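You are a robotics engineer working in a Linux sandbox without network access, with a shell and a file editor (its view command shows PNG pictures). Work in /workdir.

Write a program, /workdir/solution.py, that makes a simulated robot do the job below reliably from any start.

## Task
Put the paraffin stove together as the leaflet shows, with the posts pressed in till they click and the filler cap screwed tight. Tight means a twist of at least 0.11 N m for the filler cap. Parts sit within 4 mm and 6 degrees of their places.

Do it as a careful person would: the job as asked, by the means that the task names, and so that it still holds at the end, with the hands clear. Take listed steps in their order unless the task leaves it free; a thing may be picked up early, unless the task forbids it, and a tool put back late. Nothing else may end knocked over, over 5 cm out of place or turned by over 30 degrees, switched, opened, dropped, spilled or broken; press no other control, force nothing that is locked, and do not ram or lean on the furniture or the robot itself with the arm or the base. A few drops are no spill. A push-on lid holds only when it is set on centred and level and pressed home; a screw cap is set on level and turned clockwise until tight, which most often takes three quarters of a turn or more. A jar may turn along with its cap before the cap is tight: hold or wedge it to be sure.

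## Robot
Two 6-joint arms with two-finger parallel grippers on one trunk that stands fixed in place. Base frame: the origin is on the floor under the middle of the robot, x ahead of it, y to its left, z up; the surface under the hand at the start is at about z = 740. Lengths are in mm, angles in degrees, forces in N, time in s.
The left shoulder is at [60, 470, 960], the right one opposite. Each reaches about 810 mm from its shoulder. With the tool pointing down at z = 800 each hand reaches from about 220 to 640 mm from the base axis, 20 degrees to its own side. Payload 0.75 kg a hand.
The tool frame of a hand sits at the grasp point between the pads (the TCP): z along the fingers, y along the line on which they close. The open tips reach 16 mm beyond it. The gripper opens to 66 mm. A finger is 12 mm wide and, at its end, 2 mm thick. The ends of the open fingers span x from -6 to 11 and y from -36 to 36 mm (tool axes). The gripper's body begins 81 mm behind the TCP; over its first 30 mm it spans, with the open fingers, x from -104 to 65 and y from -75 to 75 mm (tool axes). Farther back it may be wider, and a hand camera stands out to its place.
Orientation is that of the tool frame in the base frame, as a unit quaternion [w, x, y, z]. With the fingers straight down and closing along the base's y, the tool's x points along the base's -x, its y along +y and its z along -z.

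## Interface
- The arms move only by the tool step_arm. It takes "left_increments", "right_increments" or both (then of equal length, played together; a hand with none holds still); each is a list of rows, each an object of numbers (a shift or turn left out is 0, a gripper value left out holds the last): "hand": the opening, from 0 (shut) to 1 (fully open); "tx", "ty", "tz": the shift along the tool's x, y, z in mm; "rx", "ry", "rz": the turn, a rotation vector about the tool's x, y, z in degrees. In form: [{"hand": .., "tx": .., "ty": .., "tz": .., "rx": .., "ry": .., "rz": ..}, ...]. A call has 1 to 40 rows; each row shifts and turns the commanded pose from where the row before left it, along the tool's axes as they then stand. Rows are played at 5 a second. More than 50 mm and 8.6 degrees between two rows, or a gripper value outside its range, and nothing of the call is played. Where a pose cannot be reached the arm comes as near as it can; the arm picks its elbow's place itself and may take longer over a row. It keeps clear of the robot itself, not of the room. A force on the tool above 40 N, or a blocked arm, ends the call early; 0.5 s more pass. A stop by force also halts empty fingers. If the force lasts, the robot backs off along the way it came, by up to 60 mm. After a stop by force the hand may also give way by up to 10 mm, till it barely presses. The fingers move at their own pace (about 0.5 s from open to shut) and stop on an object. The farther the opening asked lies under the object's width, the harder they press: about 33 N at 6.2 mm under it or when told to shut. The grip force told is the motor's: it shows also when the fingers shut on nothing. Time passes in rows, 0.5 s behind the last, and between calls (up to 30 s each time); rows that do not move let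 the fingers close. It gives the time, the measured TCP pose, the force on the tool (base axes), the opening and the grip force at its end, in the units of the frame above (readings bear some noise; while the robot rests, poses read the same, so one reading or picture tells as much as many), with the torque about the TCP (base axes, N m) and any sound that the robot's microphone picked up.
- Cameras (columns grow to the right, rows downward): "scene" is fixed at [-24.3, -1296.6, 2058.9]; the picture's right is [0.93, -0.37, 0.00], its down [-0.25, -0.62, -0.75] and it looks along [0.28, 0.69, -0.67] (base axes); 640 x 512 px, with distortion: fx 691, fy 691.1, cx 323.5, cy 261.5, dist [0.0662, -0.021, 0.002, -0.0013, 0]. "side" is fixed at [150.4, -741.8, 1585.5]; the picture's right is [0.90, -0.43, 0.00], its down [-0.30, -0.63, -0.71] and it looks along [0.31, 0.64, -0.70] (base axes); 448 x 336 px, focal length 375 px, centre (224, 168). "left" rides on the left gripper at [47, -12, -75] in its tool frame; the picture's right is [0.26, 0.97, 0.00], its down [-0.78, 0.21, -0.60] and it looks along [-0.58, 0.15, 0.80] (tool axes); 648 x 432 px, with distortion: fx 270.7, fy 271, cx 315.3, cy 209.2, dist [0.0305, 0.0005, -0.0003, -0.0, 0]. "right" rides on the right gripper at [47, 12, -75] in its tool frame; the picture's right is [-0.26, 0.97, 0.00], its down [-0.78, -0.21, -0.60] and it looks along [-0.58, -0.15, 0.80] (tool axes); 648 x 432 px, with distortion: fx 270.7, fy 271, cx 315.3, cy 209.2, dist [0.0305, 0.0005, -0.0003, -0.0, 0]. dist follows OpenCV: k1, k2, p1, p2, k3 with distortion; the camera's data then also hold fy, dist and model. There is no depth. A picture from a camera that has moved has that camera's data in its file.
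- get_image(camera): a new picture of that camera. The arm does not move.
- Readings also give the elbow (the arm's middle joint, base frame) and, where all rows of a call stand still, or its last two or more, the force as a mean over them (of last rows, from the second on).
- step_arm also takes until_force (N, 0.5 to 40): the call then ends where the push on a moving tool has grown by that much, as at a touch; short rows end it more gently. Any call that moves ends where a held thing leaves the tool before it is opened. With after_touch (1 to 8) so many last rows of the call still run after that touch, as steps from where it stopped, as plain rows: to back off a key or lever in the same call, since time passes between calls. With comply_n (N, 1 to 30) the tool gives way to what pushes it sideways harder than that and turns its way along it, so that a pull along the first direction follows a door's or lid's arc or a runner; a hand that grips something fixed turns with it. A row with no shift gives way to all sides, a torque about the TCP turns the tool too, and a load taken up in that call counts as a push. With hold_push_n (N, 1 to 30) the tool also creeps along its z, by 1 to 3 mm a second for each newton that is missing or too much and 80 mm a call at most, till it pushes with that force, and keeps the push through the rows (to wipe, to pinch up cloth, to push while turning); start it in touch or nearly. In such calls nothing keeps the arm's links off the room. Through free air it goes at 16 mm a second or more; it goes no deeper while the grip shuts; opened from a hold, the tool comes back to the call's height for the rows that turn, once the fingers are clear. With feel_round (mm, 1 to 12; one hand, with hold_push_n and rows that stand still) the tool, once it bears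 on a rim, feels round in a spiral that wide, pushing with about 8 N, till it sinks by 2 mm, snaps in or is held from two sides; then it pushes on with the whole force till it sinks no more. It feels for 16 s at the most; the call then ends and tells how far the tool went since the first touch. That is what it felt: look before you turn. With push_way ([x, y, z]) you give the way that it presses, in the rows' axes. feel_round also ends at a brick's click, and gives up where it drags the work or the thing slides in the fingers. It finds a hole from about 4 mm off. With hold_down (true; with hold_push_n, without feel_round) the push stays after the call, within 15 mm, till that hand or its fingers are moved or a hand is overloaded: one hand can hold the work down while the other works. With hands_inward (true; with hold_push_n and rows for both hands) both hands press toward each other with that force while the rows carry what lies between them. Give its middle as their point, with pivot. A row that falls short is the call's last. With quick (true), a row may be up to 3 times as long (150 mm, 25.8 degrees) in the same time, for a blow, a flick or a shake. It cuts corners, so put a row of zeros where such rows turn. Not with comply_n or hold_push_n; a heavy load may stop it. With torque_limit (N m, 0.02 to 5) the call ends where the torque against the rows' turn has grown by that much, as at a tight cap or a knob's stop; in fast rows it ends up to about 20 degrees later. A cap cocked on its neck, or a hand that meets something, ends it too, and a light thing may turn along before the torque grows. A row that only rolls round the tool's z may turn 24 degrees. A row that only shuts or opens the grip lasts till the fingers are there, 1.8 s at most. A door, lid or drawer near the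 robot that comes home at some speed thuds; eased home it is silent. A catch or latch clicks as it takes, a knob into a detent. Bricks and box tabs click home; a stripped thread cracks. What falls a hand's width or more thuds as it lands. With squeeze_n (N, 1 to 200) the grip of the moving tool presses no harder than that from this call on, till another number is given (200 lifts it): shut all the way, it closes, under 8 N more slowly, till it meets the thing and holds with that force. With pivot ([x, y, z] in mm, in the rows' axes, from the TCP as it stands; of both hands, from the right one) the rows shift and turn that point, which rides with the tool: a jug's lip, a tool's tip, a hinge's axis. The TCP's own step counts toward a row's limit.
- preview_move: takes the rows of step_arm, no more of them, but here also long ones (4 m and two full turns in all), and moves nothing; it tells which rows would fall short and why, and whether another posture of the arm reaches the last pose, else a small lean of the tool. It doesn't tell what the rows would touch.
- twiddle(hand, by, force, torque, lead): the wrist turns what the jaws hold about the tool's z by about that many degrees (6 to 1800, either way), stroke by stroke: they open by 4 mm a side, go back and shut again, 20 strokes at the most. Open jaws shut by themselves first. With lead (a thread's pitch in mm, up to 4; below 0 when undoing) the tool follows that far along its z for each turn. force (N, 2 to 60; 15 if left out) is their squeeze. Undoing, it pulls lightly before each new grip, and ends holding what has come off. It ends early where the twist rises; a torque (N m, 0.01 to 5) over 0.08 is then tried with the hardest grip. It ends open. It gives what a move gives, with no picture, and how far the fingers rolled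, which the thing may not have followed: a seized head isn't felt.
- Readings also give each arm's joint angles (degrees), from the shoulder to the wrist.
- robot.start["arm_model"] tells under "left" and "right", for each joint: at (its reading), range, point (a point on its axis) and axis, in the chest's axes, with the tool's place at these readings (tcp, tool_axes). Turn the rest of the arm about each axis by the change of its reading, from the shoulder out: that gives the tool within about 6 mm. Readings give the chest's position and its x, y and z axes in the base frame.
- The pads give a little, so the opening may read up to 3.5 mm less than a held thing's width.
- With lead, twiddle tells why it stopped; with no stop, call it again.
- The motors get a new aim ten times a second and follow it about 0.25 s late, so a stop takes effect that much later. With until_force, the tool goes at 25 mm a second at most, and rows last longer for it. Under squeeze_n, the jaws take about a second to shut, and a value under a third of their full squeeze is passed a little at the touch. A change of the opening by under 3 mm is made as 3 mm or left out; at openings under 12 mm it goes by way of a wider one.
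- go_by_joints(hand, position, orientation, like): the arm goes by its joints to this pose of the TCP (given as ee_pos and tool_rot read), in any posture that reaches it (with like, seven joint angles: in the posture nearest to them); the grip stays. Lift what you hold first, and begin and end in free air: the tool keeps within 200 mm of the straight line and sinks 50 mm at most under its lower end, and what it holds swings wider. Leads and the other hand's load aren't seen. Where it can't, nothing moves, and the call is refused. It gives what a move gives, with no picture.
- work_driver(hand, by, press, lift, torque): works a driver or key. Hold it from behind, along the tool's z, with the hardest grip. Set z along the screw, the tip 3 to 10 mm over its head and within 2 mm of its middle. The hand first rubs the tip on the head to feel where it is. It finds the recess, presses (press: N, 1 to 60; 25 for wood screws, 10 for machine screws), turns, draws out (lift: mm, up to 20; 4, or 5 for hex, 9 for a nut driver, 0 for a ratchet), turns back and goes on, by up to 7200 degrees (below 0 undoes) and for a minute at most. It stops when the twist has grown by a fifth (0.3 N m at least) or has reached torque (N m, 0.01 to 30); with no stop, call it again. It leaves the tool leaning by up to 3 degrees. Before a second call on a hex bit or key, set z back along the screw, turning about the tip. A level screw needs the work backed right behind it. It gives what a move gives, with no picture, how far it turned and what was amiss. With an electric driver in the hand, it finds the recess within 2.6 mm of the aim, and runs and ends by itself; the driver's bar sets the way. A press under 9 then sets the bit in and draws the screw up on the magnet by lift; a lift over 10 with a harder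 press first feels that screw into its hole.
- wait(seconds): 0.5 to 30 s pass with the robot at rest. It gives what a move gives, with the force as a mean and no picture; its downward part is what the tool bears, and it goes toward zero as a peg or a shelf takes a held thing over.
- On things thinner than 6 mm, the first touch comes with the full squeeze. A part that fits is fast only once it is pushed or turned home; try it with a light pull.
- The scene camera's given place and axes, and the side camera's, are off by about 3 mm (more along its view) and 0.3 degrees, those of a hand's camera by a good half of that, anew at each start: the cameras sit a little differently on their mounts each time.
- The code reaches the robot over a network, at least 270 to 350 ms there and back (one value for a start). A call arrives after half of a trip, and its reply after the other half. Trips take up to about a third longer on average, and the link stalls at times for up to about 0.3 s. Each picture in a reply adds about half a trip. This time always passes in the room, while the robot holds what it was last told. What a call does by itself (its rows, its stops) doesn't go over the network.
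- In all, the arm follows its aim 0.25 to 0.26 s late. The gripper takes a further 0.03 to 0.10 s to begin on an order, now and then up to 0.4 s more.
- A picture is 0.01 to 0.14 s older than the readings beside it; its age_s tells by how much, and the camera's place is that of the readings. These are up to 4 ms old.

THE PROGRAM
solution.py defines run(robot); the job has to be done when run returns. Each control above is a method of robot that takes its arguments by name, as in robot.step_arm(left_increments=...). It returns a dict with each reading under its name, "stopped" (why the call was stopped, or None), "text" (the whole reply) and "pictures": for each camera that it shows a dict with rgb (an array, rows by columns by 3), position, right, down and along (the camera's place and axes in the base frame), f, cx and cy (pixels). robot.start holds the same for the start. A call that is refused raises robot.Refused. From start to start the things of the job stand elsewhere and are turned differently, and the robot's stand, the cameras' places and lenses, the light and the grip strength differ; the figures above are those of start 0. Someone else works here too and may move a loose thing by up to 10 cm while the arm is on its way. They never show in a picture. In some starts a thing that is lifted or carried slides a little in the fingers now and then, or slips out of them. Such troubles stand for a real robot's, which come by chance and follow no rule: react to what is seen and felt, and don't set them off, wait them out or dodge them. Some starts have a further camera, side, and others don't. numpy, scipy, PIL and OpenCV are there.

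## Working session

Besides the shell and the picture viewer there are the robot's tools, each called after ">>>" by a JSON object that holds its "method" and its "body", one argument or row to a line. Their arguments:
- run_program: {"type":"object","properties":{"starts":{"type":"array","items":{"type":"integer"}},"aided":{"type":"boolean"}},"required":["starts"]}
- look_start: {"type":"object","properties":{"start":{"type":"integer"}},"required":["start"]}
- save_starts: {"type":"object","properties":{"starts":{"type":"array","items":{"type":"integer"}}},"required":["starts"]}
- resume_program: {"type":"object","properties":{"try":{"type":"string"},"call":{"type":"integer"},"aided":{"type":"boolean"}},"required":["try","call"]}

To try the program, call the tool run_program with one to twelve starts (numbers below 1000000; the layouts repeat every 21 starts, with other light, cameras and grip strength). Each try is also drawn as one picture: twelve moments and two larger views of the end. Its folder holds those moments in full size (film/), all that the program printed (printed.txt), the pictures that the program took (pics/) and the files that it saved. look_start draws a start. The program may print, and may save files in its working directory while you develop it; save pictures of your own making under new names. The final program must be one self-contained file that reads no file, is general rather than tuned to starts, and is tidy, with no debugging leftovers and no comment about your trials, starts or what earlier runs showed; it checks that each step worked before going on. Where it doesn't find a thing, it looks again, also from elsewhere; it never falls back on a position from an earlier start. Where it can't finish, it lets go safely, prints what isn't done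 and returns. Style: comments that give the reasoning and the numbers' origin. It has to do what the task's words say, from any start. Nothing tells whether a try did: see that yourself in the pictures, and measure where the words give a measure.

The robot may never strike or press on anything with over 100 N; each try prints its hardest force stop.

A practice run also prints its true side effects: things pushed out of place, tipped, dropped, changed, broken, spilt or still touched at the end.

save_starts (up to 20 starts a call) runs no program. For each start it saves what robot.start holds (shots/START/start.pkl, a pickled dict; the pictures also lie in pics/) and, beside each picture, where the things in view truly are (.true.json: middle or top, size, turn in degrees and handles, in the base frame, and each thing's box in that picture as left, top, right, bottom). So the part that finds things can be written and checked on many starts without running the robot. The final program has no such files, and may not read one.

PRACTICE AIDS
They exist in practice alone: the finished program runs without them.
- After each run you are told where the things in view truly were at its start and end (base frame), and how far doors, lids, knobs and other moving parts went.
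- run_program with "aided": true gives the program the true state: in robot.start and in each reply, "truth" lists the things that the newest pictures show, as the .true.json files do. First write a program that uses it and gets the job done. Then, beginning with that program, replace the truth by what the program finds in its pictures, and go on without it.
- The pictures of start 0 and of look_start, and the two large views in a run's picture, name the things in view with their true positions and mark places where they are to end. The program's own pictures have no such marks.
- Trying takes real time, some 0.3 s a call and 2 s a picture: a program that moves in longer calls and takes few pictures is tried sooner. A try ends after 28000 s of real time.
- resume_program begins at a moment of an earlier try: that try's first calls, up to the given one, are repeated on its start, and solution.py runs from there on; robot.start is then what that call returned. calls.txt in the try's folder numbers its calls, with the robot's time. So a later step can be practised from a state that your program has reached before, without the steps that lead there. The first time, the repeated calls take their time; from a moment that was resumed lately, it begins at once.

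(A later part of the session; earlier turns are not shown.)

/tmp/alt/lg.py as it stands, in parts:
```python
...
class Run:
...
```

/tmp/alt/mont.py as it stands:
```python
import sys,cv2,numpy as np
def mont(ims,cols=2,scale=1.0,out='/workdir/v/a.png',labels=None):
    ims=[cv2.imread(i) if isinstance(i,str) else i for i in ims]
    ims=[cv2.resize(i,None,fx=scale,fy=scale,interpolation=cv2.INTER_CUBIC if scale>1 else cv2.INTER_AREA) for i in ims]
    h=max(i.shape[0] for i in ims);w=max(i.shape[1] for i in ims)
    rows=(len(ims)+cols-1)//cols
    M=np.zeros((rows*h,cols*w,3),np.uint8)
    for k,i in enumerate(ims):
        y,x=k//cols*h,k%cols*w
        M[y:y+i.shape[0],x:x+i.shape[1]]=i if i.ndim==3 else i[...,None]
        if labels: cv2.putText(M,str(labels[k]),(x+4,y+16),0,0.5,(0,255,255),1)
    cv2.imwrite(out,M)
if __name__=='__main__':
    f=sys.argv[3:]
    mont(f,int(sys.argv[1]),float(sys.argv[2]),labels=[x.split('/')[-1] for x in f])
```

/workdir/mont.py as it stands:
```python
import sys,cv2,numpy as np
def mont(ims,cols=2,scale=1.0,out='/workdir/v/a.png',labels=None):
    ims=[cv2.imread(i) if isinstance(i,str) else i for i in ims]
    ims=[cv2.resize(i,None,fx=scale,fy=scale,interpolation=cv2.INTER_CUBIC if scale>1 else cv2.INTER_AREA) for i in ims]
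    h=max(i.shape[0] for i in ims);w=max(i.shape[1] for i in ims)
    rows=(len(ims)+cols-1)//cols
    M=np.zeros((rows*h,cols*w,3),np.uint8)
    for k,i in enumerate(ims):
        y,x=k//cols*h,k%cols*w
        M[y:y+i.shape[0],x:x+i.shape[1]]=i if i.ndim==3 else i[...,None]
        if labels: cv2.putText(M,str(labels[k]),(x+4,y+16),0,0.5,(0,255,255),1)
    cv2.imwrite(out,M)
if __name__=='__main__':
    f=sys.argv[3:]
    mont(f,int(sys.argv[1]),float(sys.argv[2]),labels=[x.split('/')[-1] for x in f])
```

View /workdir/runs/044_start10/film.png

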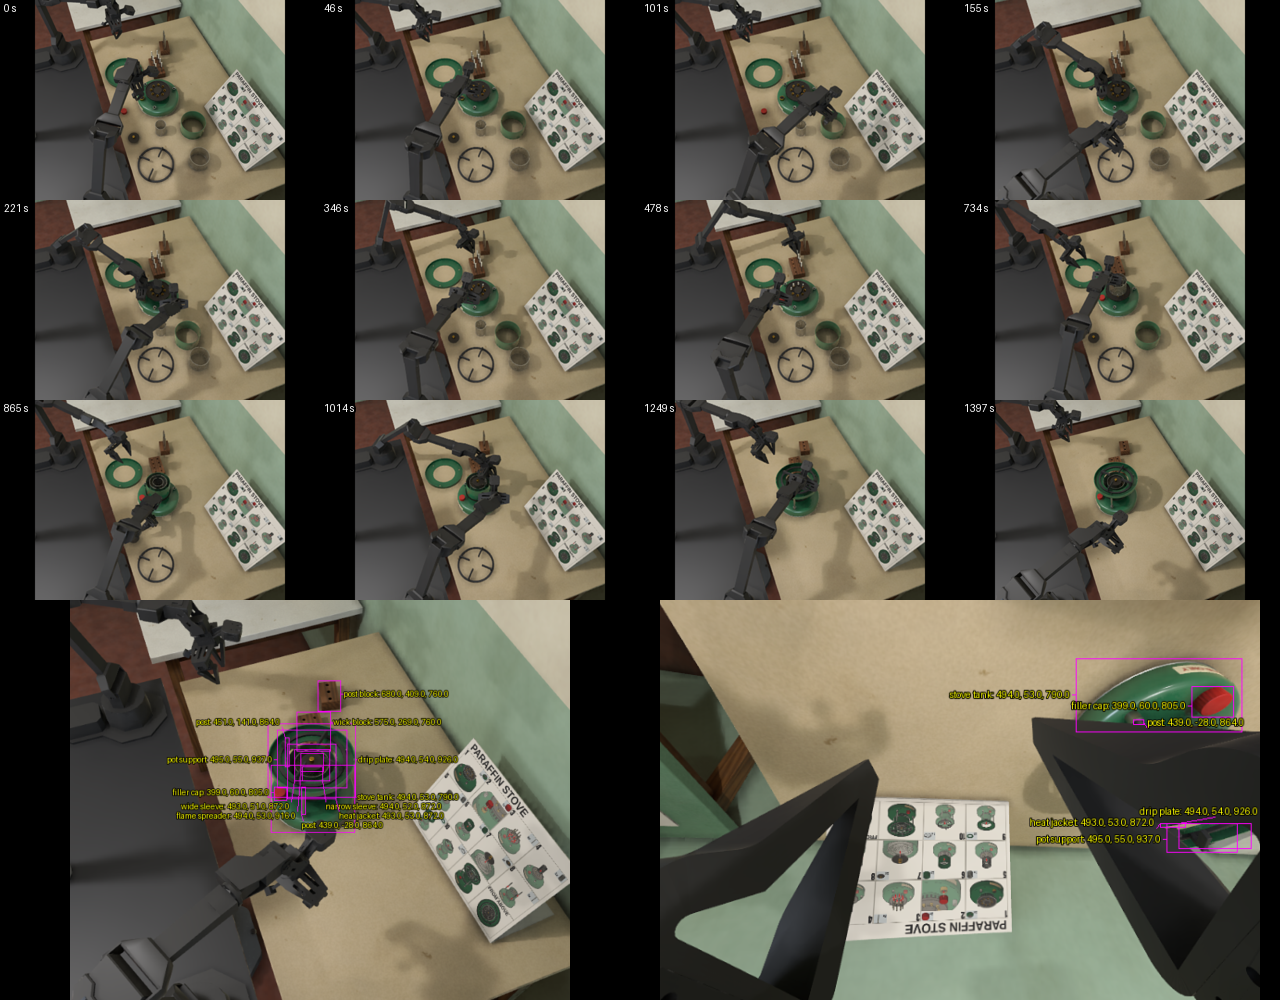

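```bash
cd /workdir && cat > t60.py <<'E'
from lg import *
import sys
def show(run,a,b):
    R=Run(run)
    for i in range(a,b):
        n,kw,r=R.log[i]
        if n=='get_image': print(i,n,kw); continue
        side='right' if 'right_increments' in kw or kw.get('hand')=='right' else 'left'
        rows=kw.get(side+'_increments',[])
        print(i,n,side,'t',r['t'],'rows',len(rows),{k:v for k,v in kw.items() if 'incr' not in k and k not in('like','orientation','position')},r[side+'_ee_pos'],'open',r[side+'_opening'],'gf',r[side+'_grasp_force'],'F',r[side+'_ft_force'],r['stopped'],r.get('heard'))
        if r['stopped']:
            for k,row in enumerate(rows): print('     ',k+1,np.array([row.get(x,0) for x in('tx','ty','tz','rx','ry','rz')]),row.get('hand'))
show('044_start10',419,426); show('044_start10',598,610); show('044_start12',336,346)
E
python3 t60.py | cut -c1-230
```

```text
419 step_arm right t 868.2 rows 7 {} [292.6, -140.1, 767.1] open 34.0 gf 0.0 F [0.4, 1.3, -0.6] None None
420 step_arm right t 869.8 rows 4 {} [294.4, -140.1, 765.9] open 34.0 gf 0.0 F [-1.0, -2.1, -0.1] None None
421 step_arm right t 872.1 rows 1 {'squeeze_n': 20} [294.8, -140.1, 765.9] open 12.6 gf 17.1 F [-1.3, -1.9, 0.7] None None
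422 step_arm right t 874.8 rows 9 {} [295.3, -139.5, 815.0] open 12.6 gf 17.2 F [1.6, 1.0, -0.6] None None
423 step_arm right t 877.6 rows 40 {} [293.0, -145.2, 913.2] open 0.0 gf 22.1 F [-0.5, -0.7, -0.8] stopped in row 8 (right hand): the held thing left the tool; the commanded pose is now the measured one thud
      1 [-3.25 -0.56 -7.82  0.6   1.23  0.68] None
      2 [-3.37  0.2  -4.04  0.01 -0.    0.  ] None
      3 [-5.47  0.33 -6.56  0.01 -0.01  0.  ] None
      4 [ -6.23  -1.04 -11.92   0.24   0.51  -0.17] None
      5 [ -9.29   0.51 -11.25   0.02  -0.01   0.  ] None
      6 [-11.03   0.6  -13.36   0.02  -0.02   0.  ] None
      7 [-12.65   0.68 -15.31   0.03  -0.02   0.  ] None
      8 [-14.15   0.74 -17.12   0.03  -0.02   0.  ] None
      9 [-15.54   0.8  -18.78   0.03  -0.03   0.  ] None
      10 [-16.82   0.84 -20.3    0.04  -0.03  -0.  ] None
      11 [ -8.49  -1.51 -15.81   1.4   -0.05   1.74] None
      12 [17.21 -6.2   6.01  2.89 -2.06  5.62] None
      13 [ 7.55 -7.4  -6.13  4.1  -0.13  5.11] None
      14 [ 7.16 -8.69 -5.9   4.26 -0.13  5.31] None
      15 [ 6.58 -9.94 -5.5   4.39 -0.14  5.47] None
      16 [  5.81 -11.09  -4.95   4.49  -0.14   5.6 ] None
      17 [ -6.2   -9.54 -15.57   5.72   0.68   4.78] None
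      18 [  3.77 -12.91  -3.37   4.63  -0.12   5.76] None
      19 [  2.6  -13.48  -2.43   4.67  -0.12   5.79] None
      20 [  1.34 -13.8   -1.43   4.68  -0.12   5.79] None
      21 [ -2.07 -13.4    1.26   4.48  -0.15   5.53] None
      22 [ -1.23 -13.65   0.61   4.63  -0.14   5.7 ] None
      23 [ -1.12 -13.25   1.57   4.61   0.24   5.49] None
      24 [ -3.67 -12.49   2.45   4.48  -0.17   5.48] None
      25 [ -4.72 -11.58   3.23   4.36  -0.19   5.32] None
      26 [  5.67 -12.62  20.1    3.18   0.84   5.98] None
      27 [-6.24 -9.21  4.59  4.04 -0.2   4.91] None
      28 [-6.71 -7.89  4.98  3.83 -0.21  4.67] None
      29 [-6.94 -6.55  5.23  3.6  -0.22  4.4 ] None
      30 [-6.93 -5.25  5.31  3.34 -0.21  4.11] None
      31 [-6.69 -4.07  5.24  3.06 -0.18  3.79] None
      32 [-6.27 -3.04  5.02  2.78 -0.15  3.45] None
      33 [-6.11 -2.26  4.66  2.5  -0.24  3.08] None
      34 [-5.01 -1.49  4.2   2.16 -0.09  2.69] None
      35 [-1.74 -0.8   4.92  1.5  -0.06  1.86] None
      36 [12.47 -0.15 10.9   0.01  0.71 -0.03] None
      37 [ 5.69 -0.02  6.42 -0.01  0.   -0.01] None
      38 [ 3.51 -0.01  3.96 -0.01  0.   -0.01] None
      39 [ 1.2  -0.    1.35 -0.    0.   -0.  ] None
      40 [ 0. -0. -0.  0.  0. -0.] None
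424 wait left t 879.4 rows 0 {'seconds': 1} [379.4, 208.7, 990.6] open 66.0 gf 0.1 F [0.9, -1.2, 1.0] None None
425 go_by_joints left t 880.5 rows 0 {'hand': 'left'} [377.9, 207.9, 989.2] open 66.0 gf 0.1 F [1.9, -1.0, 0.3] None None
598 step_arm right t 1244.8 rows 2 {} [540.8, -2.7, 966.1] open 57.8 gf 29.2 F [0.0, 0.0, -1.8] None None
599 step_arm right t 1246.0 rows 2 {} [539.9, -0.3, 965.1] open 57.8 gf 29.0 F [-0.2, -1.0, -2.6] None None
600 step_arm right t 1247.3 rows 2 {} [540.1, 1.0, 963.8] open 57.8 gf 29.4 F [-1.3, -1.6, -3.1] None None
601 step_arm right t 1248.5 rows 2 {} [542.3, 0.1, 962.6] open 57.8 gf 29.0 F [0.6, 0.9, -2.6] None None
602 step_arm right t 1249.8 rows 2 {} [539.4, 2.2, 959.5] open 57.8 gf 29.1 F [-1.5, -1.8, -2.7] None None
603 step_arm right t 1251.0 rows 2 {} [542.7, -0.2, 958.5] open 57.8 gf 29.0 F [-0.9, 0.3, -2.3] None None
604 step_arm right t 1252.2 rows 2 {} [538.7, 2.9, 955.3] open 57.8 gf 29.0 F [1.6, -0.2, -0.5] None None
605 step_arm right t 1253.5 rows 2 {} [539.8, 1.4, 954.4] open 57.8 gf 29.2 F [-0.6, 1.7, -1.6] None None
606 step_arm right t 1254.7 rows 2 {} [540.5, 1.8, 954.1] open 57.8 gf 29.0 F [-0.6, 0.5, 0.9] None None
607 step_arm right t 1256.7 rows 2 {} [549.7, -9.5, 951.0] open 8.8 gf 28.8 F [-1.3, -1.5, -1.4] stopped in row 2 (right hand): the held thing left the tool; the commanded pose is now the measured one None
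      1 [ 1.43 -0.17  0.95  0.01  0.08  0.01] None
      2 [ 1.43 -0.17  0.95  0.01  0.08  0.01] None
608 wait left t 1258.5 rows 0 {'seconds': 1} [388.8, 136.1, 1056.4] open 66.0 gf 0.0 F [0.5, -1.5, 0.9] None None
609 go_by_joints left t 1259.6 rows 0 {'hand': 'left'} [388.8, 136.0, 1058.3] open 66.0 gf 0.1 F [-0.6, 0.7, -0.5] None None
336 step_arm left t 714.0 rows 7 {} [381.9, 188.3, 1022.0] open 65.6 gf 0.1 F [0.9, -0.5, -1.0] None None
337 step_arm right t 720.7 rows 29 {} [562.8, -307.6, 860.6] open 20.8 gf 0.2 F [-1.5, -2.4, -1.4] None None
338 get_image {'camera': 'right'}
339 step_arm right t 723.8 rows 7 {} [584.6, -333.8, 816.4] open 20.8 gf 0.1 F [-0.4, 1.1, -0.7] None None
340 step_arm right t 725.1 rows 1 {'squeeze_n': 30} [585.1, -333.2, 816.3] open 1.2 gf 32.7 F [3.0, 1.1, 1.0] None None
341 step_arm right t 727.8 rows 9 {} [585.9, -332.3, 865.4] open 1.2 gf 32.8 F [3.6, 1.4, -1.7] None None
342 get_image {'camera': 'right'}
343 step_arm right t 731.4 rows 35 {} [588.6, -330.1, 1029.2] open 0.0 gf 25.3 F [-0.7, 0.2, -3.1] stopped in row 9 (right hand): the held thing left the tool; the commanded pose is now the measured one thud
      1 [ -8.34   6.79 -11.79  -1.39   0.15   0.59] None
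      2 [-4.45  0.82 -6.25 -0.04 -0.   -0.04] None
      3 [-7.12  1.31 -9.99 -0.06 -0.01 -0.06] None
      4 [ -9.56   1.76 -13.39  -0.08  -0.01  -0.08] None
      5 [-11.76   2.16 -16.44  -0.1   -0.02  -0.11] None
      6 [-13.73   2.51 -19.14  -0.12  -0.03  -0.13] None
      7 [-15.48   2.82 -21.49  -0.13  -0.05  -0.16] None
      8 [-17.     3.08 -23.48  -0.15  -0.06  -0.18] None
      9 [-18.31   3.29 -25.11  -0.16  -0.09  -0.22] None
      10 [ 17.71  19.99 -15.54  -5.06   0.63  -5.83] None
      11 [12.83  9.38 -3.78 -2.19  0.59 -3.59] None
      12 [12.25 10.3  -3.27 -2.19  0.59 -3.59] None
      13 [ 9.92 12.81 -5.99 -2.73  0.38 -3.35] None
      14 [ 9.18 13.64 -5.3  -2.73  0.38 -3.35] None
      15 [ 9.25 14.15 -5.37 -2.77  0.38 -3.37] None
      16 [ 8.43 14.92 -4.61 -2.77  0.38 -3.37] None
      17 [12.08 16.97  3.33 -2.37  0.74 -3.61] None
      18 [10.95 17.54  4.19 -2.37  0.74 -3.61] None
      19 [ 7.4  16.17 -3.69 -2.74  0.35 -3.31] None
      20 [ 6.47 16.72 -2.86 -2.74  0.35 -3.31] None
      21 [ 6.21 16.63 -2.67 -2.68  0.33 -3.22] None
      22 [ 5.27 17.06 -1.85 -2.68  0.33 -3.22] None
      23 [ 9.92 33.43 -3.3  -5.16  0.64 -6.19] None
      24 [ 7.47 32.79 -1.34 -4.9   0.61 -5.86] None
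      25 [ 5.17 31.35  0.41 -4.58  0.57 -5.46] None
      26 [ 4.41 28.67  1.85 -4.08  0.9  -5.  ] None
      27 [ 1.47 26.26  2.83 -3.76  0.48 -4.46] None
      28 [ 0.22 22.68  3.39 -3.24  0.42 -3.84] None
      29 [10.44  7.74 12.66 -1.28  0.98 -1.57] None
      30 [ -8.33   1.91 -15.53  -0.22  -2.55  -0.07] None
      31 [ 4.89 -1.26  5.75  0.06 -0.01  0.07] None
      32 [ 1.69 -0.43  1.99  0.02 -0.    0.02] None
      33 [ 0.  0.  0.  0. -0.  0.] None
      34 [ 0.  0.  0.  0. -0.  0.] None
      35 [ 4.96 -4.01  9.41  0.42  0.83  0.34] None
344 wait left t 733.2 rows 0 {'seconds': 1} [382.5, 189.0, 1022.7] open 65.6 gf 0.0 F [0.4, -1.6, 0.2] None None
345 go_by_joints left t 734.4 rows 0 {'hand': 'left'} [382.5, 189.1, 1022.7] open 65.6 gf 0.0 F [-2.2, 0.8, -2.1] None None
```

```bash
cd /workdir && for f in runs/*/printed.txt; do n=$(grep -c "held thing left" $f); if [ $n -gt 0 ]; then echo "## $f"; grep -B4 "!! .*held thing left" $f | grep -v evidence | cut -c1-150 | tail -12; fi; done 2>/dev/null | head -150
```

```text
## runs/018_start9/printed.txt
18 [-0.45 -2.03 -1.33] 0.03 0.3 38.7 -0.97 32.6 [374.26  20.88 818.  ] [-0.2 -0.2  4. ]
19 [0.76 1.27 0.18] 0.01 0.15 39.3 -0.38 30.6 [371.3   21.73 816.49] [-3.5  3.8  4.4]
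20 [-0.36  0.24  0.64] -0.02 0.15 39.0 -0.61 27.9 [372.25  21.63 816.02] [-4.9  3.2  5.2]
   cap [-95.2   -0.22  57.49   1.91  -3.48   0.  ] tank [468.81  23.73   1.3 ]
  [126] !! step_arm stopped in row 5 (left hand): the held thing left the tool; the commanded pose is now the measured one ['stopped in row 5 (left ha
## runs/020_start0/printed.txt
8 6.3 [0.11 0.13 0.12 0.15] 32.6 [-6.  -5.6 12.2]
12 9.9 [0.15 0.24 0.17 0.08] 30.5 [-6.  -5.6 12.2]
12 10.1 [0.11 0.06 0.09 0.05] 21.1 [-6.  -5.6 12.2]
  [25] !! step_arm stopped in row 1 (left hand): the held thing left the tool; the commanded pose is now the measured one ['stopped in row 1 (left han
## runs/021_start0/printed.txt
12 11.3 [0.19 0.22 0.23 0.21] 32.5 [-0.2, -0.6, 9.8] [552.1, -60.3, 815.3]
16 15.6 [0.3  0.24 0.33 0.29] 32.5 [-1.2, 0.5, 10.5] [552.1, -60.3, 815.3]
20 18.1 [0.14 0.36 0.32 0.29] 29.3 [0.7, -1.8, 9.7] [555.3, -64.2, 815.2]
25 24.9 [0.36 0.34 0.11 0.02] 20.9 [3.1, -2.0, 10.1] [558.7, -68.1, 814.9]
  [39] !! step_arm stopped in row 2 (left hand): the held thing left the tool; the commanded pose is now the measured one ['stopped in row 2 (left han
## runs/023_start0/printed.txt
plan narrow sleeve 12.3 38.0 [ 50.  66.  47. -16. 102. 153.] [49. 57. 46. -1. 41.  5.]
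confirm [0.5]
grasp [0.78 0.29 3.88] opening 56.7
  [9] !! step_arm stopped in row 9 (right hand): the held thing left the tool; the commanded pose is now the measured one ['stopped in row 9 (right ha
## runs/030_start0/printed.txt
making room for right
miss [-0.78  0.61  0.26] [ 0.11 -0.06  0.02 -0.4   0.2   0.35] [ 0.25 -0.72 -0.11 -0.07]
grasp [ 0.88  0.37 -0.28] opening 4.8 [0.32]
making room for left
  [9] !! step_arm stopped in row 7 (left hand): the held thing left the tool; the commanded pose is now the measured one ['stopped in row 7 (left hand
## runs/031_start0/printed.txt
miss [-0.68  0.09 -1.56] [-0.01  0.14 -0.09  0.02 -0.01  0.24] [ 0.13 -0.67 -0.19 -0.04]
miss [0.24 0.18 1.41] [ 0.04 -0.2   0.03  0.08  0.04 -0.05] [ 0.1  -0.67 -0.17 -0.04]
rim42 -6.8 contact [ 0.38 -0.73  2.06] [-5.3  5.2  7. ]
  closed 8.8 [ 0.69 -0.84  2.08] [-0.36 -0.01 -0.04] [-4.4  3.4 11. ]
  [58] !! step_arm stopped in row 4 (left hand): the held thing left the tool; the commanded pose is now the measured one ['stopped in row 4 (left han
--
     14 13.7 4.5 0.19 -2.5
miss [-0.11  0.8  -0.64] [ 0.11  0.07  0.05  0.05 -0.09  0.12] [ 0.21 -0.5  -0.15 -0.08]
ann -1.0 contact [ 0.46 -0.81 -2.59] [-6.6  0.8 10.9]
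  closed 49.4 [ 1.42 -0.51 -3.11] [-0.04 -0.03 -0.1 ] [-6.1 -0.7  9.5]
  [92] !! step_arm stopped in row 4 (left hand): the held thing left the tool; the commanded pose is now the measured one ['stopped in row 4 (left han
## runs/037_start3/printed.txt
miss [ 0.51 -2.85 -1.38] [-0.28 -0.2   0.27 -0.    0.17 -0.01] [ 0.06  0.16 -0.12  0.07]
miss [ 0.72 -1.76 -0.27] [-0.37 -0.18  0.14  0.23  0.32 -0.46] [ 0.03  0.19 -0.14  0.06]
grasp [-0.12  3.16 -0.47] opening 1.7 [0.65, 0.46]
making room for right
  [391] !! step_arm stopped in row 6 (right hand): the held thing left the tool; the commanded pose is now the measured one ['stopped in row 6 (right 
## runs/037_start4/printed.txt
18 0.28 0.24 32.6 [-0.24  1.34 22.76] [-2.   1.7 18. ]
19 0.19 0.15 29.7 [-5.81  0.29 23.  ] [-2.   1.7 18. ]
20 0.18 0.14 27.5 [-7.02  0.25 22.29] [-2.   1.7 18. ]
21 0.13 0.09 21.2 [-9.03  0.04 23.23] [-2.   1.7 18. ]
  [99] !! step_arm stopped in row 12 (left hand): the held thing left the tool; the commanded pose is now the measured one ['stopped in row 12 (left h
--
14 0.24 -0.09 29.3 [-2.84 -0.1  24.63] [ 4.7  4.9 18.5]
15 0.24 -0.09 28.1 [-3.96 -0.26 25.24] [ 4.7  4.9 18.5]
16 0.27 -0.06 25.9 [-4.49 -1.04 25.66] [ 4.7  4.9 18.5]
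17 0.15 -0.18 19.1 [-8.07 -0.81 20.88] [ 4.7  4.9 18.5]
  [149] !! step_arm stopped in row 12 (left hand): the held thing left the tool; the commanded pose is now the measured one ['stopped in row 12 (left 
## runs/041_start5/printed.txt
plan drip plate left 0.9 2.0 [-34.  40. 104.   1.  35. -21.] [-49.  50.  45.   4.  87.  79.]
miss [-0.49  3.52 -0.96] [0.41 0.05 0.19 0.01 0.21 0.45] [ 0.3  -0.75 -0.15 -0.03]
miss [-0.46  0.07  0.05] [ 0.17 -0.04  0.21  0.    0.05 -0.13] [ 0.3  -0.72 -0.15 -0.05]
grasp [ 1.69  1.21 -3.63] opening 47.6 [0.5, 0.5]
  [11] !! step_arm stopped in row 5 (left hand): the held thing left the tool; the commanded pose is now the measured one ['stopped in row 5 (left han
## runs/042_start5/printed.txt
held drip plate [-3.25  1.68  5.59 20.51 21.13 -0.46] [0.29, 0.47, 0.08, 0.29] [485.12  33.13   5.97]
  [181] !! step_arm stopped in row 5 (left hand): the held thing left the tool; the commanded pose is now the measured one ['stopped in row 5 (left ha
## runs/044_start10/printed.txt
plan flame spreader right 3.9 40.0 [  47.   62.   65.   16.   88. -159.] [50. 54. 46. -1. 37.  2.]
miss [-0.84  1.09  2.22] [ 0.3  -0.6   0.42 -0.21 -0.39  0.16] [ 0.37 -0.37  0.07  0.13]
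miss [0.94 1.1  1.02] [ 0.19 -0.44  0.08 -0.16 -0.29  0.21] [ 0.3  -0.36  0.04  0.12]
grasp [ 0.6  -0.57 -1.82] opening 12.6 [0.41, 0.41]
  [423] !! step_arm stopped in row 8 (right hand): the held thing left the tool; the commanded pose is now the measured one ['heard: thud', 'stopped i
--
miss [ 0.39  0.75 -0.3 ] [ 0.26 -0.23  0.35  0.12 -0.52  0.16] [ 0.2  -0.46 -0.06 -0.06]
grasp [-0.01 -0.68  0.31] opening 57.8 [0.2, 0.19]
hangs [ 0.16  0.29 -1.11  0.76 -1.64  0.41] [0.24, 0.24]
held pot support [-1.19  0.48  0.22  0.31 -0.76 -0.14] [0.34, 0.16, 0.21, 0.22] [496.3   42.7   -2.31]
  [607] !! step_arm stopped in row 2 (right hand): the held thing left the tool; the commanded pose is now the measured one ['stopped in row 2 (right 
## runs/044_start12/printed.txt
plan wide sleeve right 3.9 38.0 [ 26.  54.  69. -42.  55. 106.] [53. 53. 51.  3. 36.  4.]
miss [0.04 0.95 0.71] [ 0.18 -0.21  0.45 -0.7  -0.42  0.85] [ 0.18 -0.11 -0.02 -0.18]
grasp [ 0.31  1.43 -0.98] opening 1.2 [0.34, 0.34]
hangs [-1.3   1.01 -0.05  1.37 -0.03 -1.63] [0.3, 0.3]
  [343] !! step_arm stopped in row 9 (right hand): the held thing left the tool; the commanded pose is now the measured one ['heard: thud', 'stopped i
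```

```bash
cd /workdir && grep -v "^   evidence .* 1 -\?1 " runs/044_start11/printed.txt | sed -n '/saved s3/,$p' | cut -c1-230 | head -50
```

```text
== saved s3 at call 425 t=906.8
plan post left -0.9 44.0 [ 14.  44.  80. -45.  61. 118.] [-40.  67.  29.   1.  41.  14.]
miss [ 2.03 -1.55  0.63] [-0.31  0.04 -0.31  0.11 -0.25 -0.75] [ 0.23 -0.48 -0.02 -0.06]
miss [ 0.7   0.1  -0.17] [-0.17  0.08 -0.22 -0.01 -0.25 -0.33] [ 0.24 -0.51 -0.02 -0.08]
grasp [0.01 0.51 0.18] opening 8.4 [0.34, 0.34]
making room for left
held post [-0.55  0.15 -0.88  0.07 -0.17 -0.06] [0.52, 0.5, 0.54, 0.5] [519.36  29.71  -3.62]
  [451] !! step_arm None ['heard: snap']
  lower 1.5,1.3,14.3 0.0,-0.3,9.2 0.4,-0.6,6.6 -2.0,0.7,0.7 -1.6,0.3,0.5 0.6,0.0,0.3 1.2,-0.2,-0.7 0.8,-0.1,-3.5 0.7,-0.7,-7.8 0.3,-0.7,-14.2 0.0,-1.7,-15.2/4 0.6,-2.0,-15.2/3 2.7,-2.3,-16.6/11 z 1.4 tilt 0.7 [ 1.8 -2.8 11.6]
pressed [ 1.8 -2.8 11.6] [ 2.73 -2.27  1.39] ['snap']
plan post left 14.3 26.0 [  1.  38.  84. -19.  41.  64.] [-42.  37.  76.   4.  41.  10.]
miss [ 0.9  -0.94 -0.85] [-0.2   0.18 -0.15  0.25 -0.19 -0.42] [ 0.49 -0.85  0.    0.06]
grasp [-0.66 -0.37  1.38] opening 8.4 [0.45, 0.46]
held post [-0.1   0.39 -0.86  0.61 -0.08 -0.27] [0.55, 0.55, 0.54, 0.55] [520.02  29.22  -3.55]
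  lower 1.1,2.5,13.1 -0.9,-0.7,10.4 -0.2,-0.3,5.3 0.8,-0.5,4.4 0.2,-0.1,2.3 0.2,0.4,-0.3 0.2,-0.1,-2.3 -0.4,0.1,-5.8 -0.7,0.3,-14.4 0.6,-0.6,-15.1/3 2.2,-1.4,-15.4/6 z 2.6 tilt 0.8 [1.2 0.3 7.4]
   press [ 0.24 -0.75  2.56] 153.5 [1.2 0.3 7.4] []
  [475] !! step_arm None ['heard: snap']
pressed [ 1.9 -0.3  9.3] [ 2.   -1.06  1.58] ['snap']
plan post left 10.3 44.0 [  7.  52.  66. -41.  68. 114.] [-59.  54.  52.  35.  35. -36.]
   evidence post rack 0.15 1 0.0 best 3.0
Trying again, as the post rack is not where it should be.
  guess post rack [570.2  441.98 739.82] 0.0 108.9 [568.45 441.97 740.75] 1.0
  guess post rack [569.01 442.4  739.83] 0.0 110.4 [568.36 442.2  739.83] 0.0
  guess post rack [569.29 441.45 739.84] 0.0 110.1 [568.42 442.   739.84] 0.0
  guess post rack [568.52 441.71 739.85] 0.0 110.2 [568.25 442.06 739.85] 0.0
plan post left 10.3 44.0 [  7.  52.  67. -42.  67. 114.] [-59.  54.  53.  35.  35. -36.]
   evidence post rack 0.15 1 0.0 best 3.0
Trying again, as the post rack is not where it should be.
  guess post rack [568.36 442.2  739.84] 0.0 113.2 [568.15 442.13 740.36] 1.0
  guess post rack [569.48 442.31 739.83] 0.0 111.2 [568.61 442.24 739.83] 0.0
  guess post rack [569.2  441.63 739.84] 0.0 111.9 [568.54 442.13 739.84] 0.0
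  guess post rack [568.83 441.37 739.84] 0.0 112.0 [568.48 442.11 739.85] 0.0
plan post left 10.3 44.0 [  7.  52.  66. -42.  69. 113.] [-59.  54.  52.  35.  35. -36.]
   evidence post rack 0.15 1 0.0 best 3.0
Trying again, as the post rack is not where it should be.
  guess post rack [568.15 442.13 739.85] 0.0 109.1 [568.03 441.54 740.65] 1.0
  guess post rack [568.93 442.25 739.85] 0.0 108.2 [568.34 441.69 739.85] 0.0
  guess post rack [569.48 441.27 739.86] 0.0 108.6 [568.44 441.5  739.86] 0.0
  guess post rack [568.79 441.51 739.86] 0.0 108.3 [568.3  441.57 739.86] 0.0
plan post left 10.4 44.0 [  7.  52.  66. -42.  68. 113.] [-59.  54.  53.  35.  35. -36.]
   evidence post rack 0.15 1 0.0 best 3.0
Trying again, as the post rack is not where it should be.
  guess post rack [568.03 441.54 739.89] 0.0 110.9 [568.35 441.93 740.59] 1.0
  guess post rack [569.03 442.23 739.89] 0.0 110.7 [568.61 442.11 739.89] 0.0
  guess post rack [568.85 441.59 739.89] 0.0 111.3 [568.59 442.02 739.89] 0.0
  guess post rack [568.85 441.82 739.88] 0.0 110.9 [568.57 442.03 739.89] 0.0
plan post left 10.4 44.0 [  7.  52.  67. -42.  67. 114.] [-59.  54.  53.  35.  35. -36.]
   evidence post rack 0.15 1 0.0 best 3.0
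Trying again, as the post rack is not where it should be.
  guess post rack [568.59 442.02 739.89] 0.0 110.6 [568.03 441.78 740.41] 1.0
```

```bash
cd /workdir && cat >> t60.py <<'E'
print('-----')
E
sed -i '$d' t60.py; sed -i '$d' t60.py; cat > t61.py <<'E'
from t60 import *
show('037_start3',387,393)
try: show('023_start0',6,11)
except Exception as e: print(e)
E
python3 t61.py | cut -c1-230 | grep -v "^      [12][0-9] \|^      3[0-9]"; tail -5 runs/037_start3/printed.txt | cut -c1-200; sed -n '/held thing left/,$p' runs/037_start3/printed.txt | head -20 | cut -c1-200
```

```text
387 step_arm right t 803.7 rows 4 {} [561.6, -23.5, 918.8] open 21.8 gf 0.1 F [0.8, -0.4, -0.1] None None
388 step_arm right t 805.0 rows 1 {'squeeze_n': 30} [558.6, -19.5, 919.6] open 1.7 gf 32.9 F [1.0, 1.6, -0.5] None None
389 step_arm right t 807.7 rows 9 {} [557.0, -17.3, 964.7] open 1.7 gf 33.1 F [3.5, 2.3, -0.6] None None
390 step_arm left t 811.7 rows 15 {} [328.0, 346.4, 1034.6] open 66.1 gf 0.1 F [-0.4, 1.0, -0.7] None None
391 step_arm right t 814.1 rows 6 {} [560.2, -21.6, 1015.8] open 0.0 gf 25.8 F [0.8, 1.6, 0.1] stopped in row 6 (right hand): the held thing left the tool; the commanded pose is now the measured one None
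      1 [ 2.86 -0.85  5.02  0.08  2.35 -0.73] None
      2 [-16.5   -3.15 -18.47   0.08   1.37  -0.69] None
      3 [ -8.54  -1.81 -10.14   0.04   0.74  -0.37] None
      4 [-0. -0.  0.  0. -0.  0.] None
      5 [-0. -0.  0.  0. -0.  0.] None
      6 [ -8.09   1.12 -12.9    0.03  -1.24   0.15] None
392 wait left t 816.0 rows 0 {'seconds': 1} [328.2, 346.7, 1034.6] open 66.1 gf 0.1 F [0.1, -0.3, 0.7] None None
6 step_arm right t 676.4 rows 7 {} [384.9, -169.2, 805.9] open 65.9 gf 0.1 F [0.2, 1.1, -0.9] None None
7 step_arm right t 678.1 rows 4 {} [385.6, -168.7, 807.5] open 65.9 gf 0.1 F [-1.2, -1.3, -0.6] None None
8 step_arm right t 679.8 rows 1 {'squeeze_n': 15} [385.7, -168.5, 807.8] open 56.7 gf 12.5 F [-1.1, -1.2, -0.1] None None
9 step_arm right t 682.2 rows 9 {} [384.9, -169.4, 853.4] open 48.9 gf 0.0 F [0.8, 2.2, -2.0] stopped in row 9 (right hand): the held thing left the tool; the commanded pose is now the measured one None
      1 [-5.08  1.74 -8.49 -0.25  0.5  -0.22] None
      2 [-5.81 -0.47 -7.14 -0.    0.01 -0.03] None
      3 [-7.55 -0.6  -9.28 -0.01  0.01 -0.04] None
      4 [-7.54 -0.6  -9.28 -0.01  0.01 -0.04] None
      5 [-5.8  -0.46 -7.14 -0.01  0.01 -0.03] None
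      6 [-2.32 -0.19 -2.86 -0.    0.   -0.01] None
      7 [ 0.  0. -0.  0. -0. -0.] None
      8 [ 0.  0. -0.  0. -0. -0.] None
      9 [ 3.97 -0.99  7.96  0.52 -0.9  -0.03] None
10 go_by_joints right t 683.3 rows 0 {'hand': 'right'} [385.0, -169.4, 853.6] open 24.9 gf 0.1 F [-0.6, -0.1, -0.6] None None
plan heat jacket right -inf 20.0 [ 34.  86.   0. -11.  76.  32.] [ 48.  65.  22. -14.  77.  44.]
plan heat jacket left -inf 20.0 [-44.  86.   1.  16.  80. -42.] [-49.  60.  33.  -2.  68.  14.]
TROUBLE there is no way to handle the heat jacket
== saved end at call 402 t=837.6
real 960s cpu 52s calls 403
  [391] !! step_arm stopped in row 6 (right hand): the held thing left the tool; the commanded pose is now the measured one ['stopped in row 6 (right hand): the held thing left the tool; the commanded
Trying again, as stopped in row 6 (right hand): the held thing left the tool; the commanded pose is now the measured one.
making room for left
plan heat jacket right -inf 20.0 [ 34.  86.   0. -11.  76.  32.] [ 48.  65.  22. -14.  77.  44.]
plan heat jacket left -inf 20.0 [-44.  86.   1.  16.  80. -42.] [-49.  60.  33.  -2.  68.  14.]
Trying again, as there is no way to handle the heat jacket.
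plan heat jacket right -inf 20.0 [ 34.  86.   0. -11.  76.  32.] [ 48.  65.  22. -14.  77.  44.]
plan heat jacket left -inf 20.0 [-44.  86.   1.  16.  80. -42.] [-49.  60.  33.  -2.  68.  14.]
Trying again, as there is no way to handle the heat jacket.
plan heat jacket right -inf 20.0 [ 34.  86.   0. -11.  76.  32.] [ 48.  65.  22. -14.  77.  44.]
plan heat jacket left -inf 20.0 [-44.  86.   1.  16.  80. -42.] [-49.  60.  33.  -2.  68.  14.]
Trying again, as there is no way to handle the heat jacket.
plan heat jacket right -inf 20.0 [ 34.  86.   0. -11.  76.  32.] [ 48.  65.  22. -14.  77.  44.]
plan heat jacket left -inf 20.0 [-44.  86.   1.  16.  80. -42.] [-49.  60.  33.  -2.  68.  14.]
TROUBLE there is no way to handle the heat jacket
== saved end at call 402 t=837.6
real 960s cpu 52s calls 403
```

View /workdir/runs/037_start3/film.png

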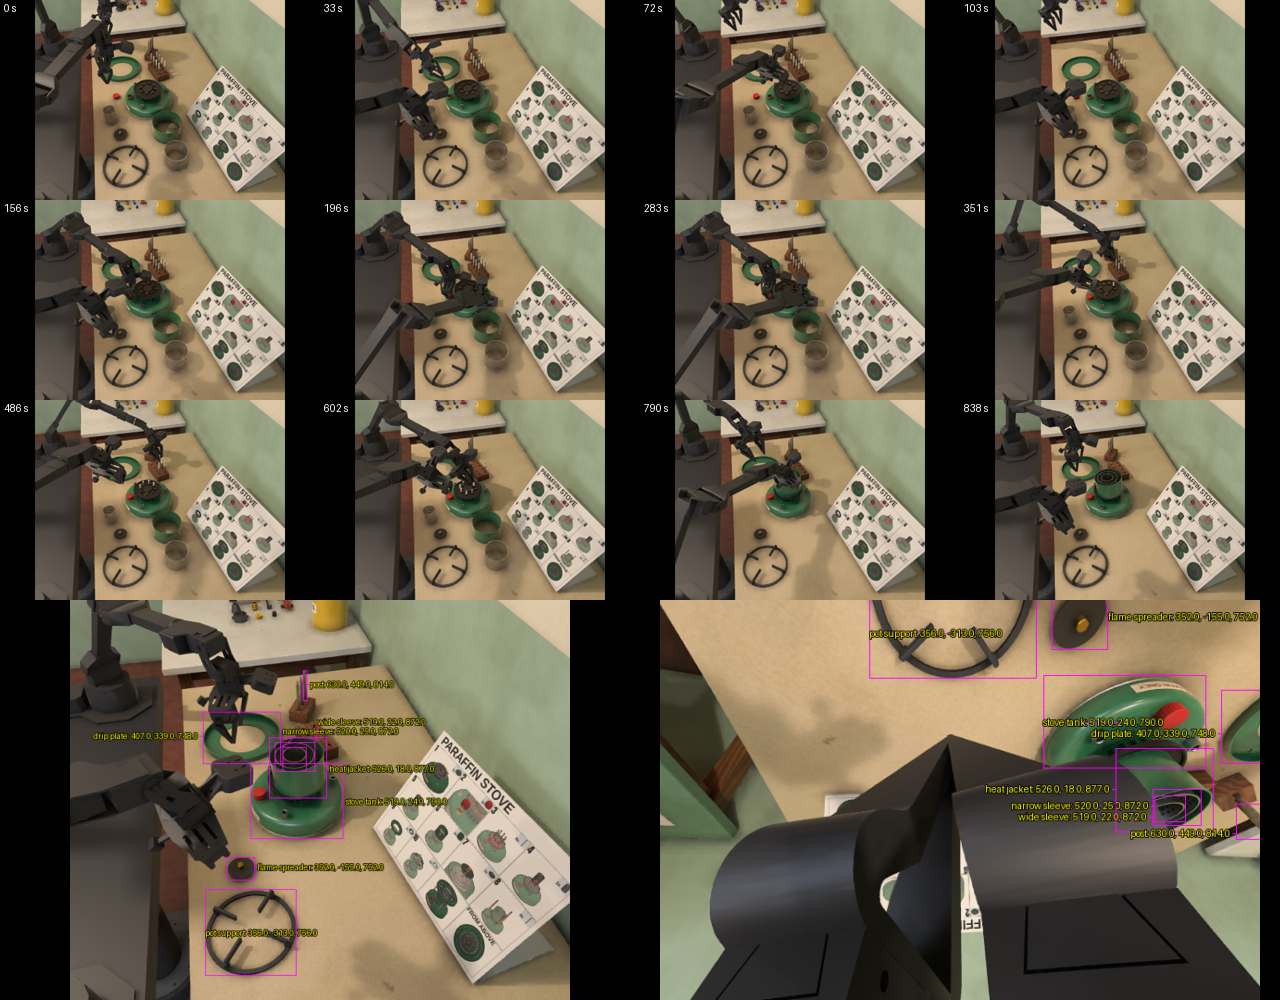

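```bash
cd /workdir && ls runs/044_start12/pics | tail -5 && python3 -c "
import cv2,glob,numpy as np
f=sorted(glob.glob('runs/044_start12/pics/*.png'))[-4:]
im=[cv2.imread(x) for x in f]
cv2.imwrite('v/a.png',np.vstack([np.hstack(im[:2]),np.hstack(im[2:])]))"; cat ed.py
```

```text
402_right.png
404_right.json
404_right.png
406_right.json
406_right.png
def sub(f,a,b,n=1):
    f='/workdir/src/'+[x for x in __import__('os').listdir('/workdir/src') if x.startswith(f) and x.endswith('.py')][0]
    s=open(f).read(); assert s.count(a)==n,(f,a,s.count(a)); open(f,'w').write(s.replace(a,b))
```

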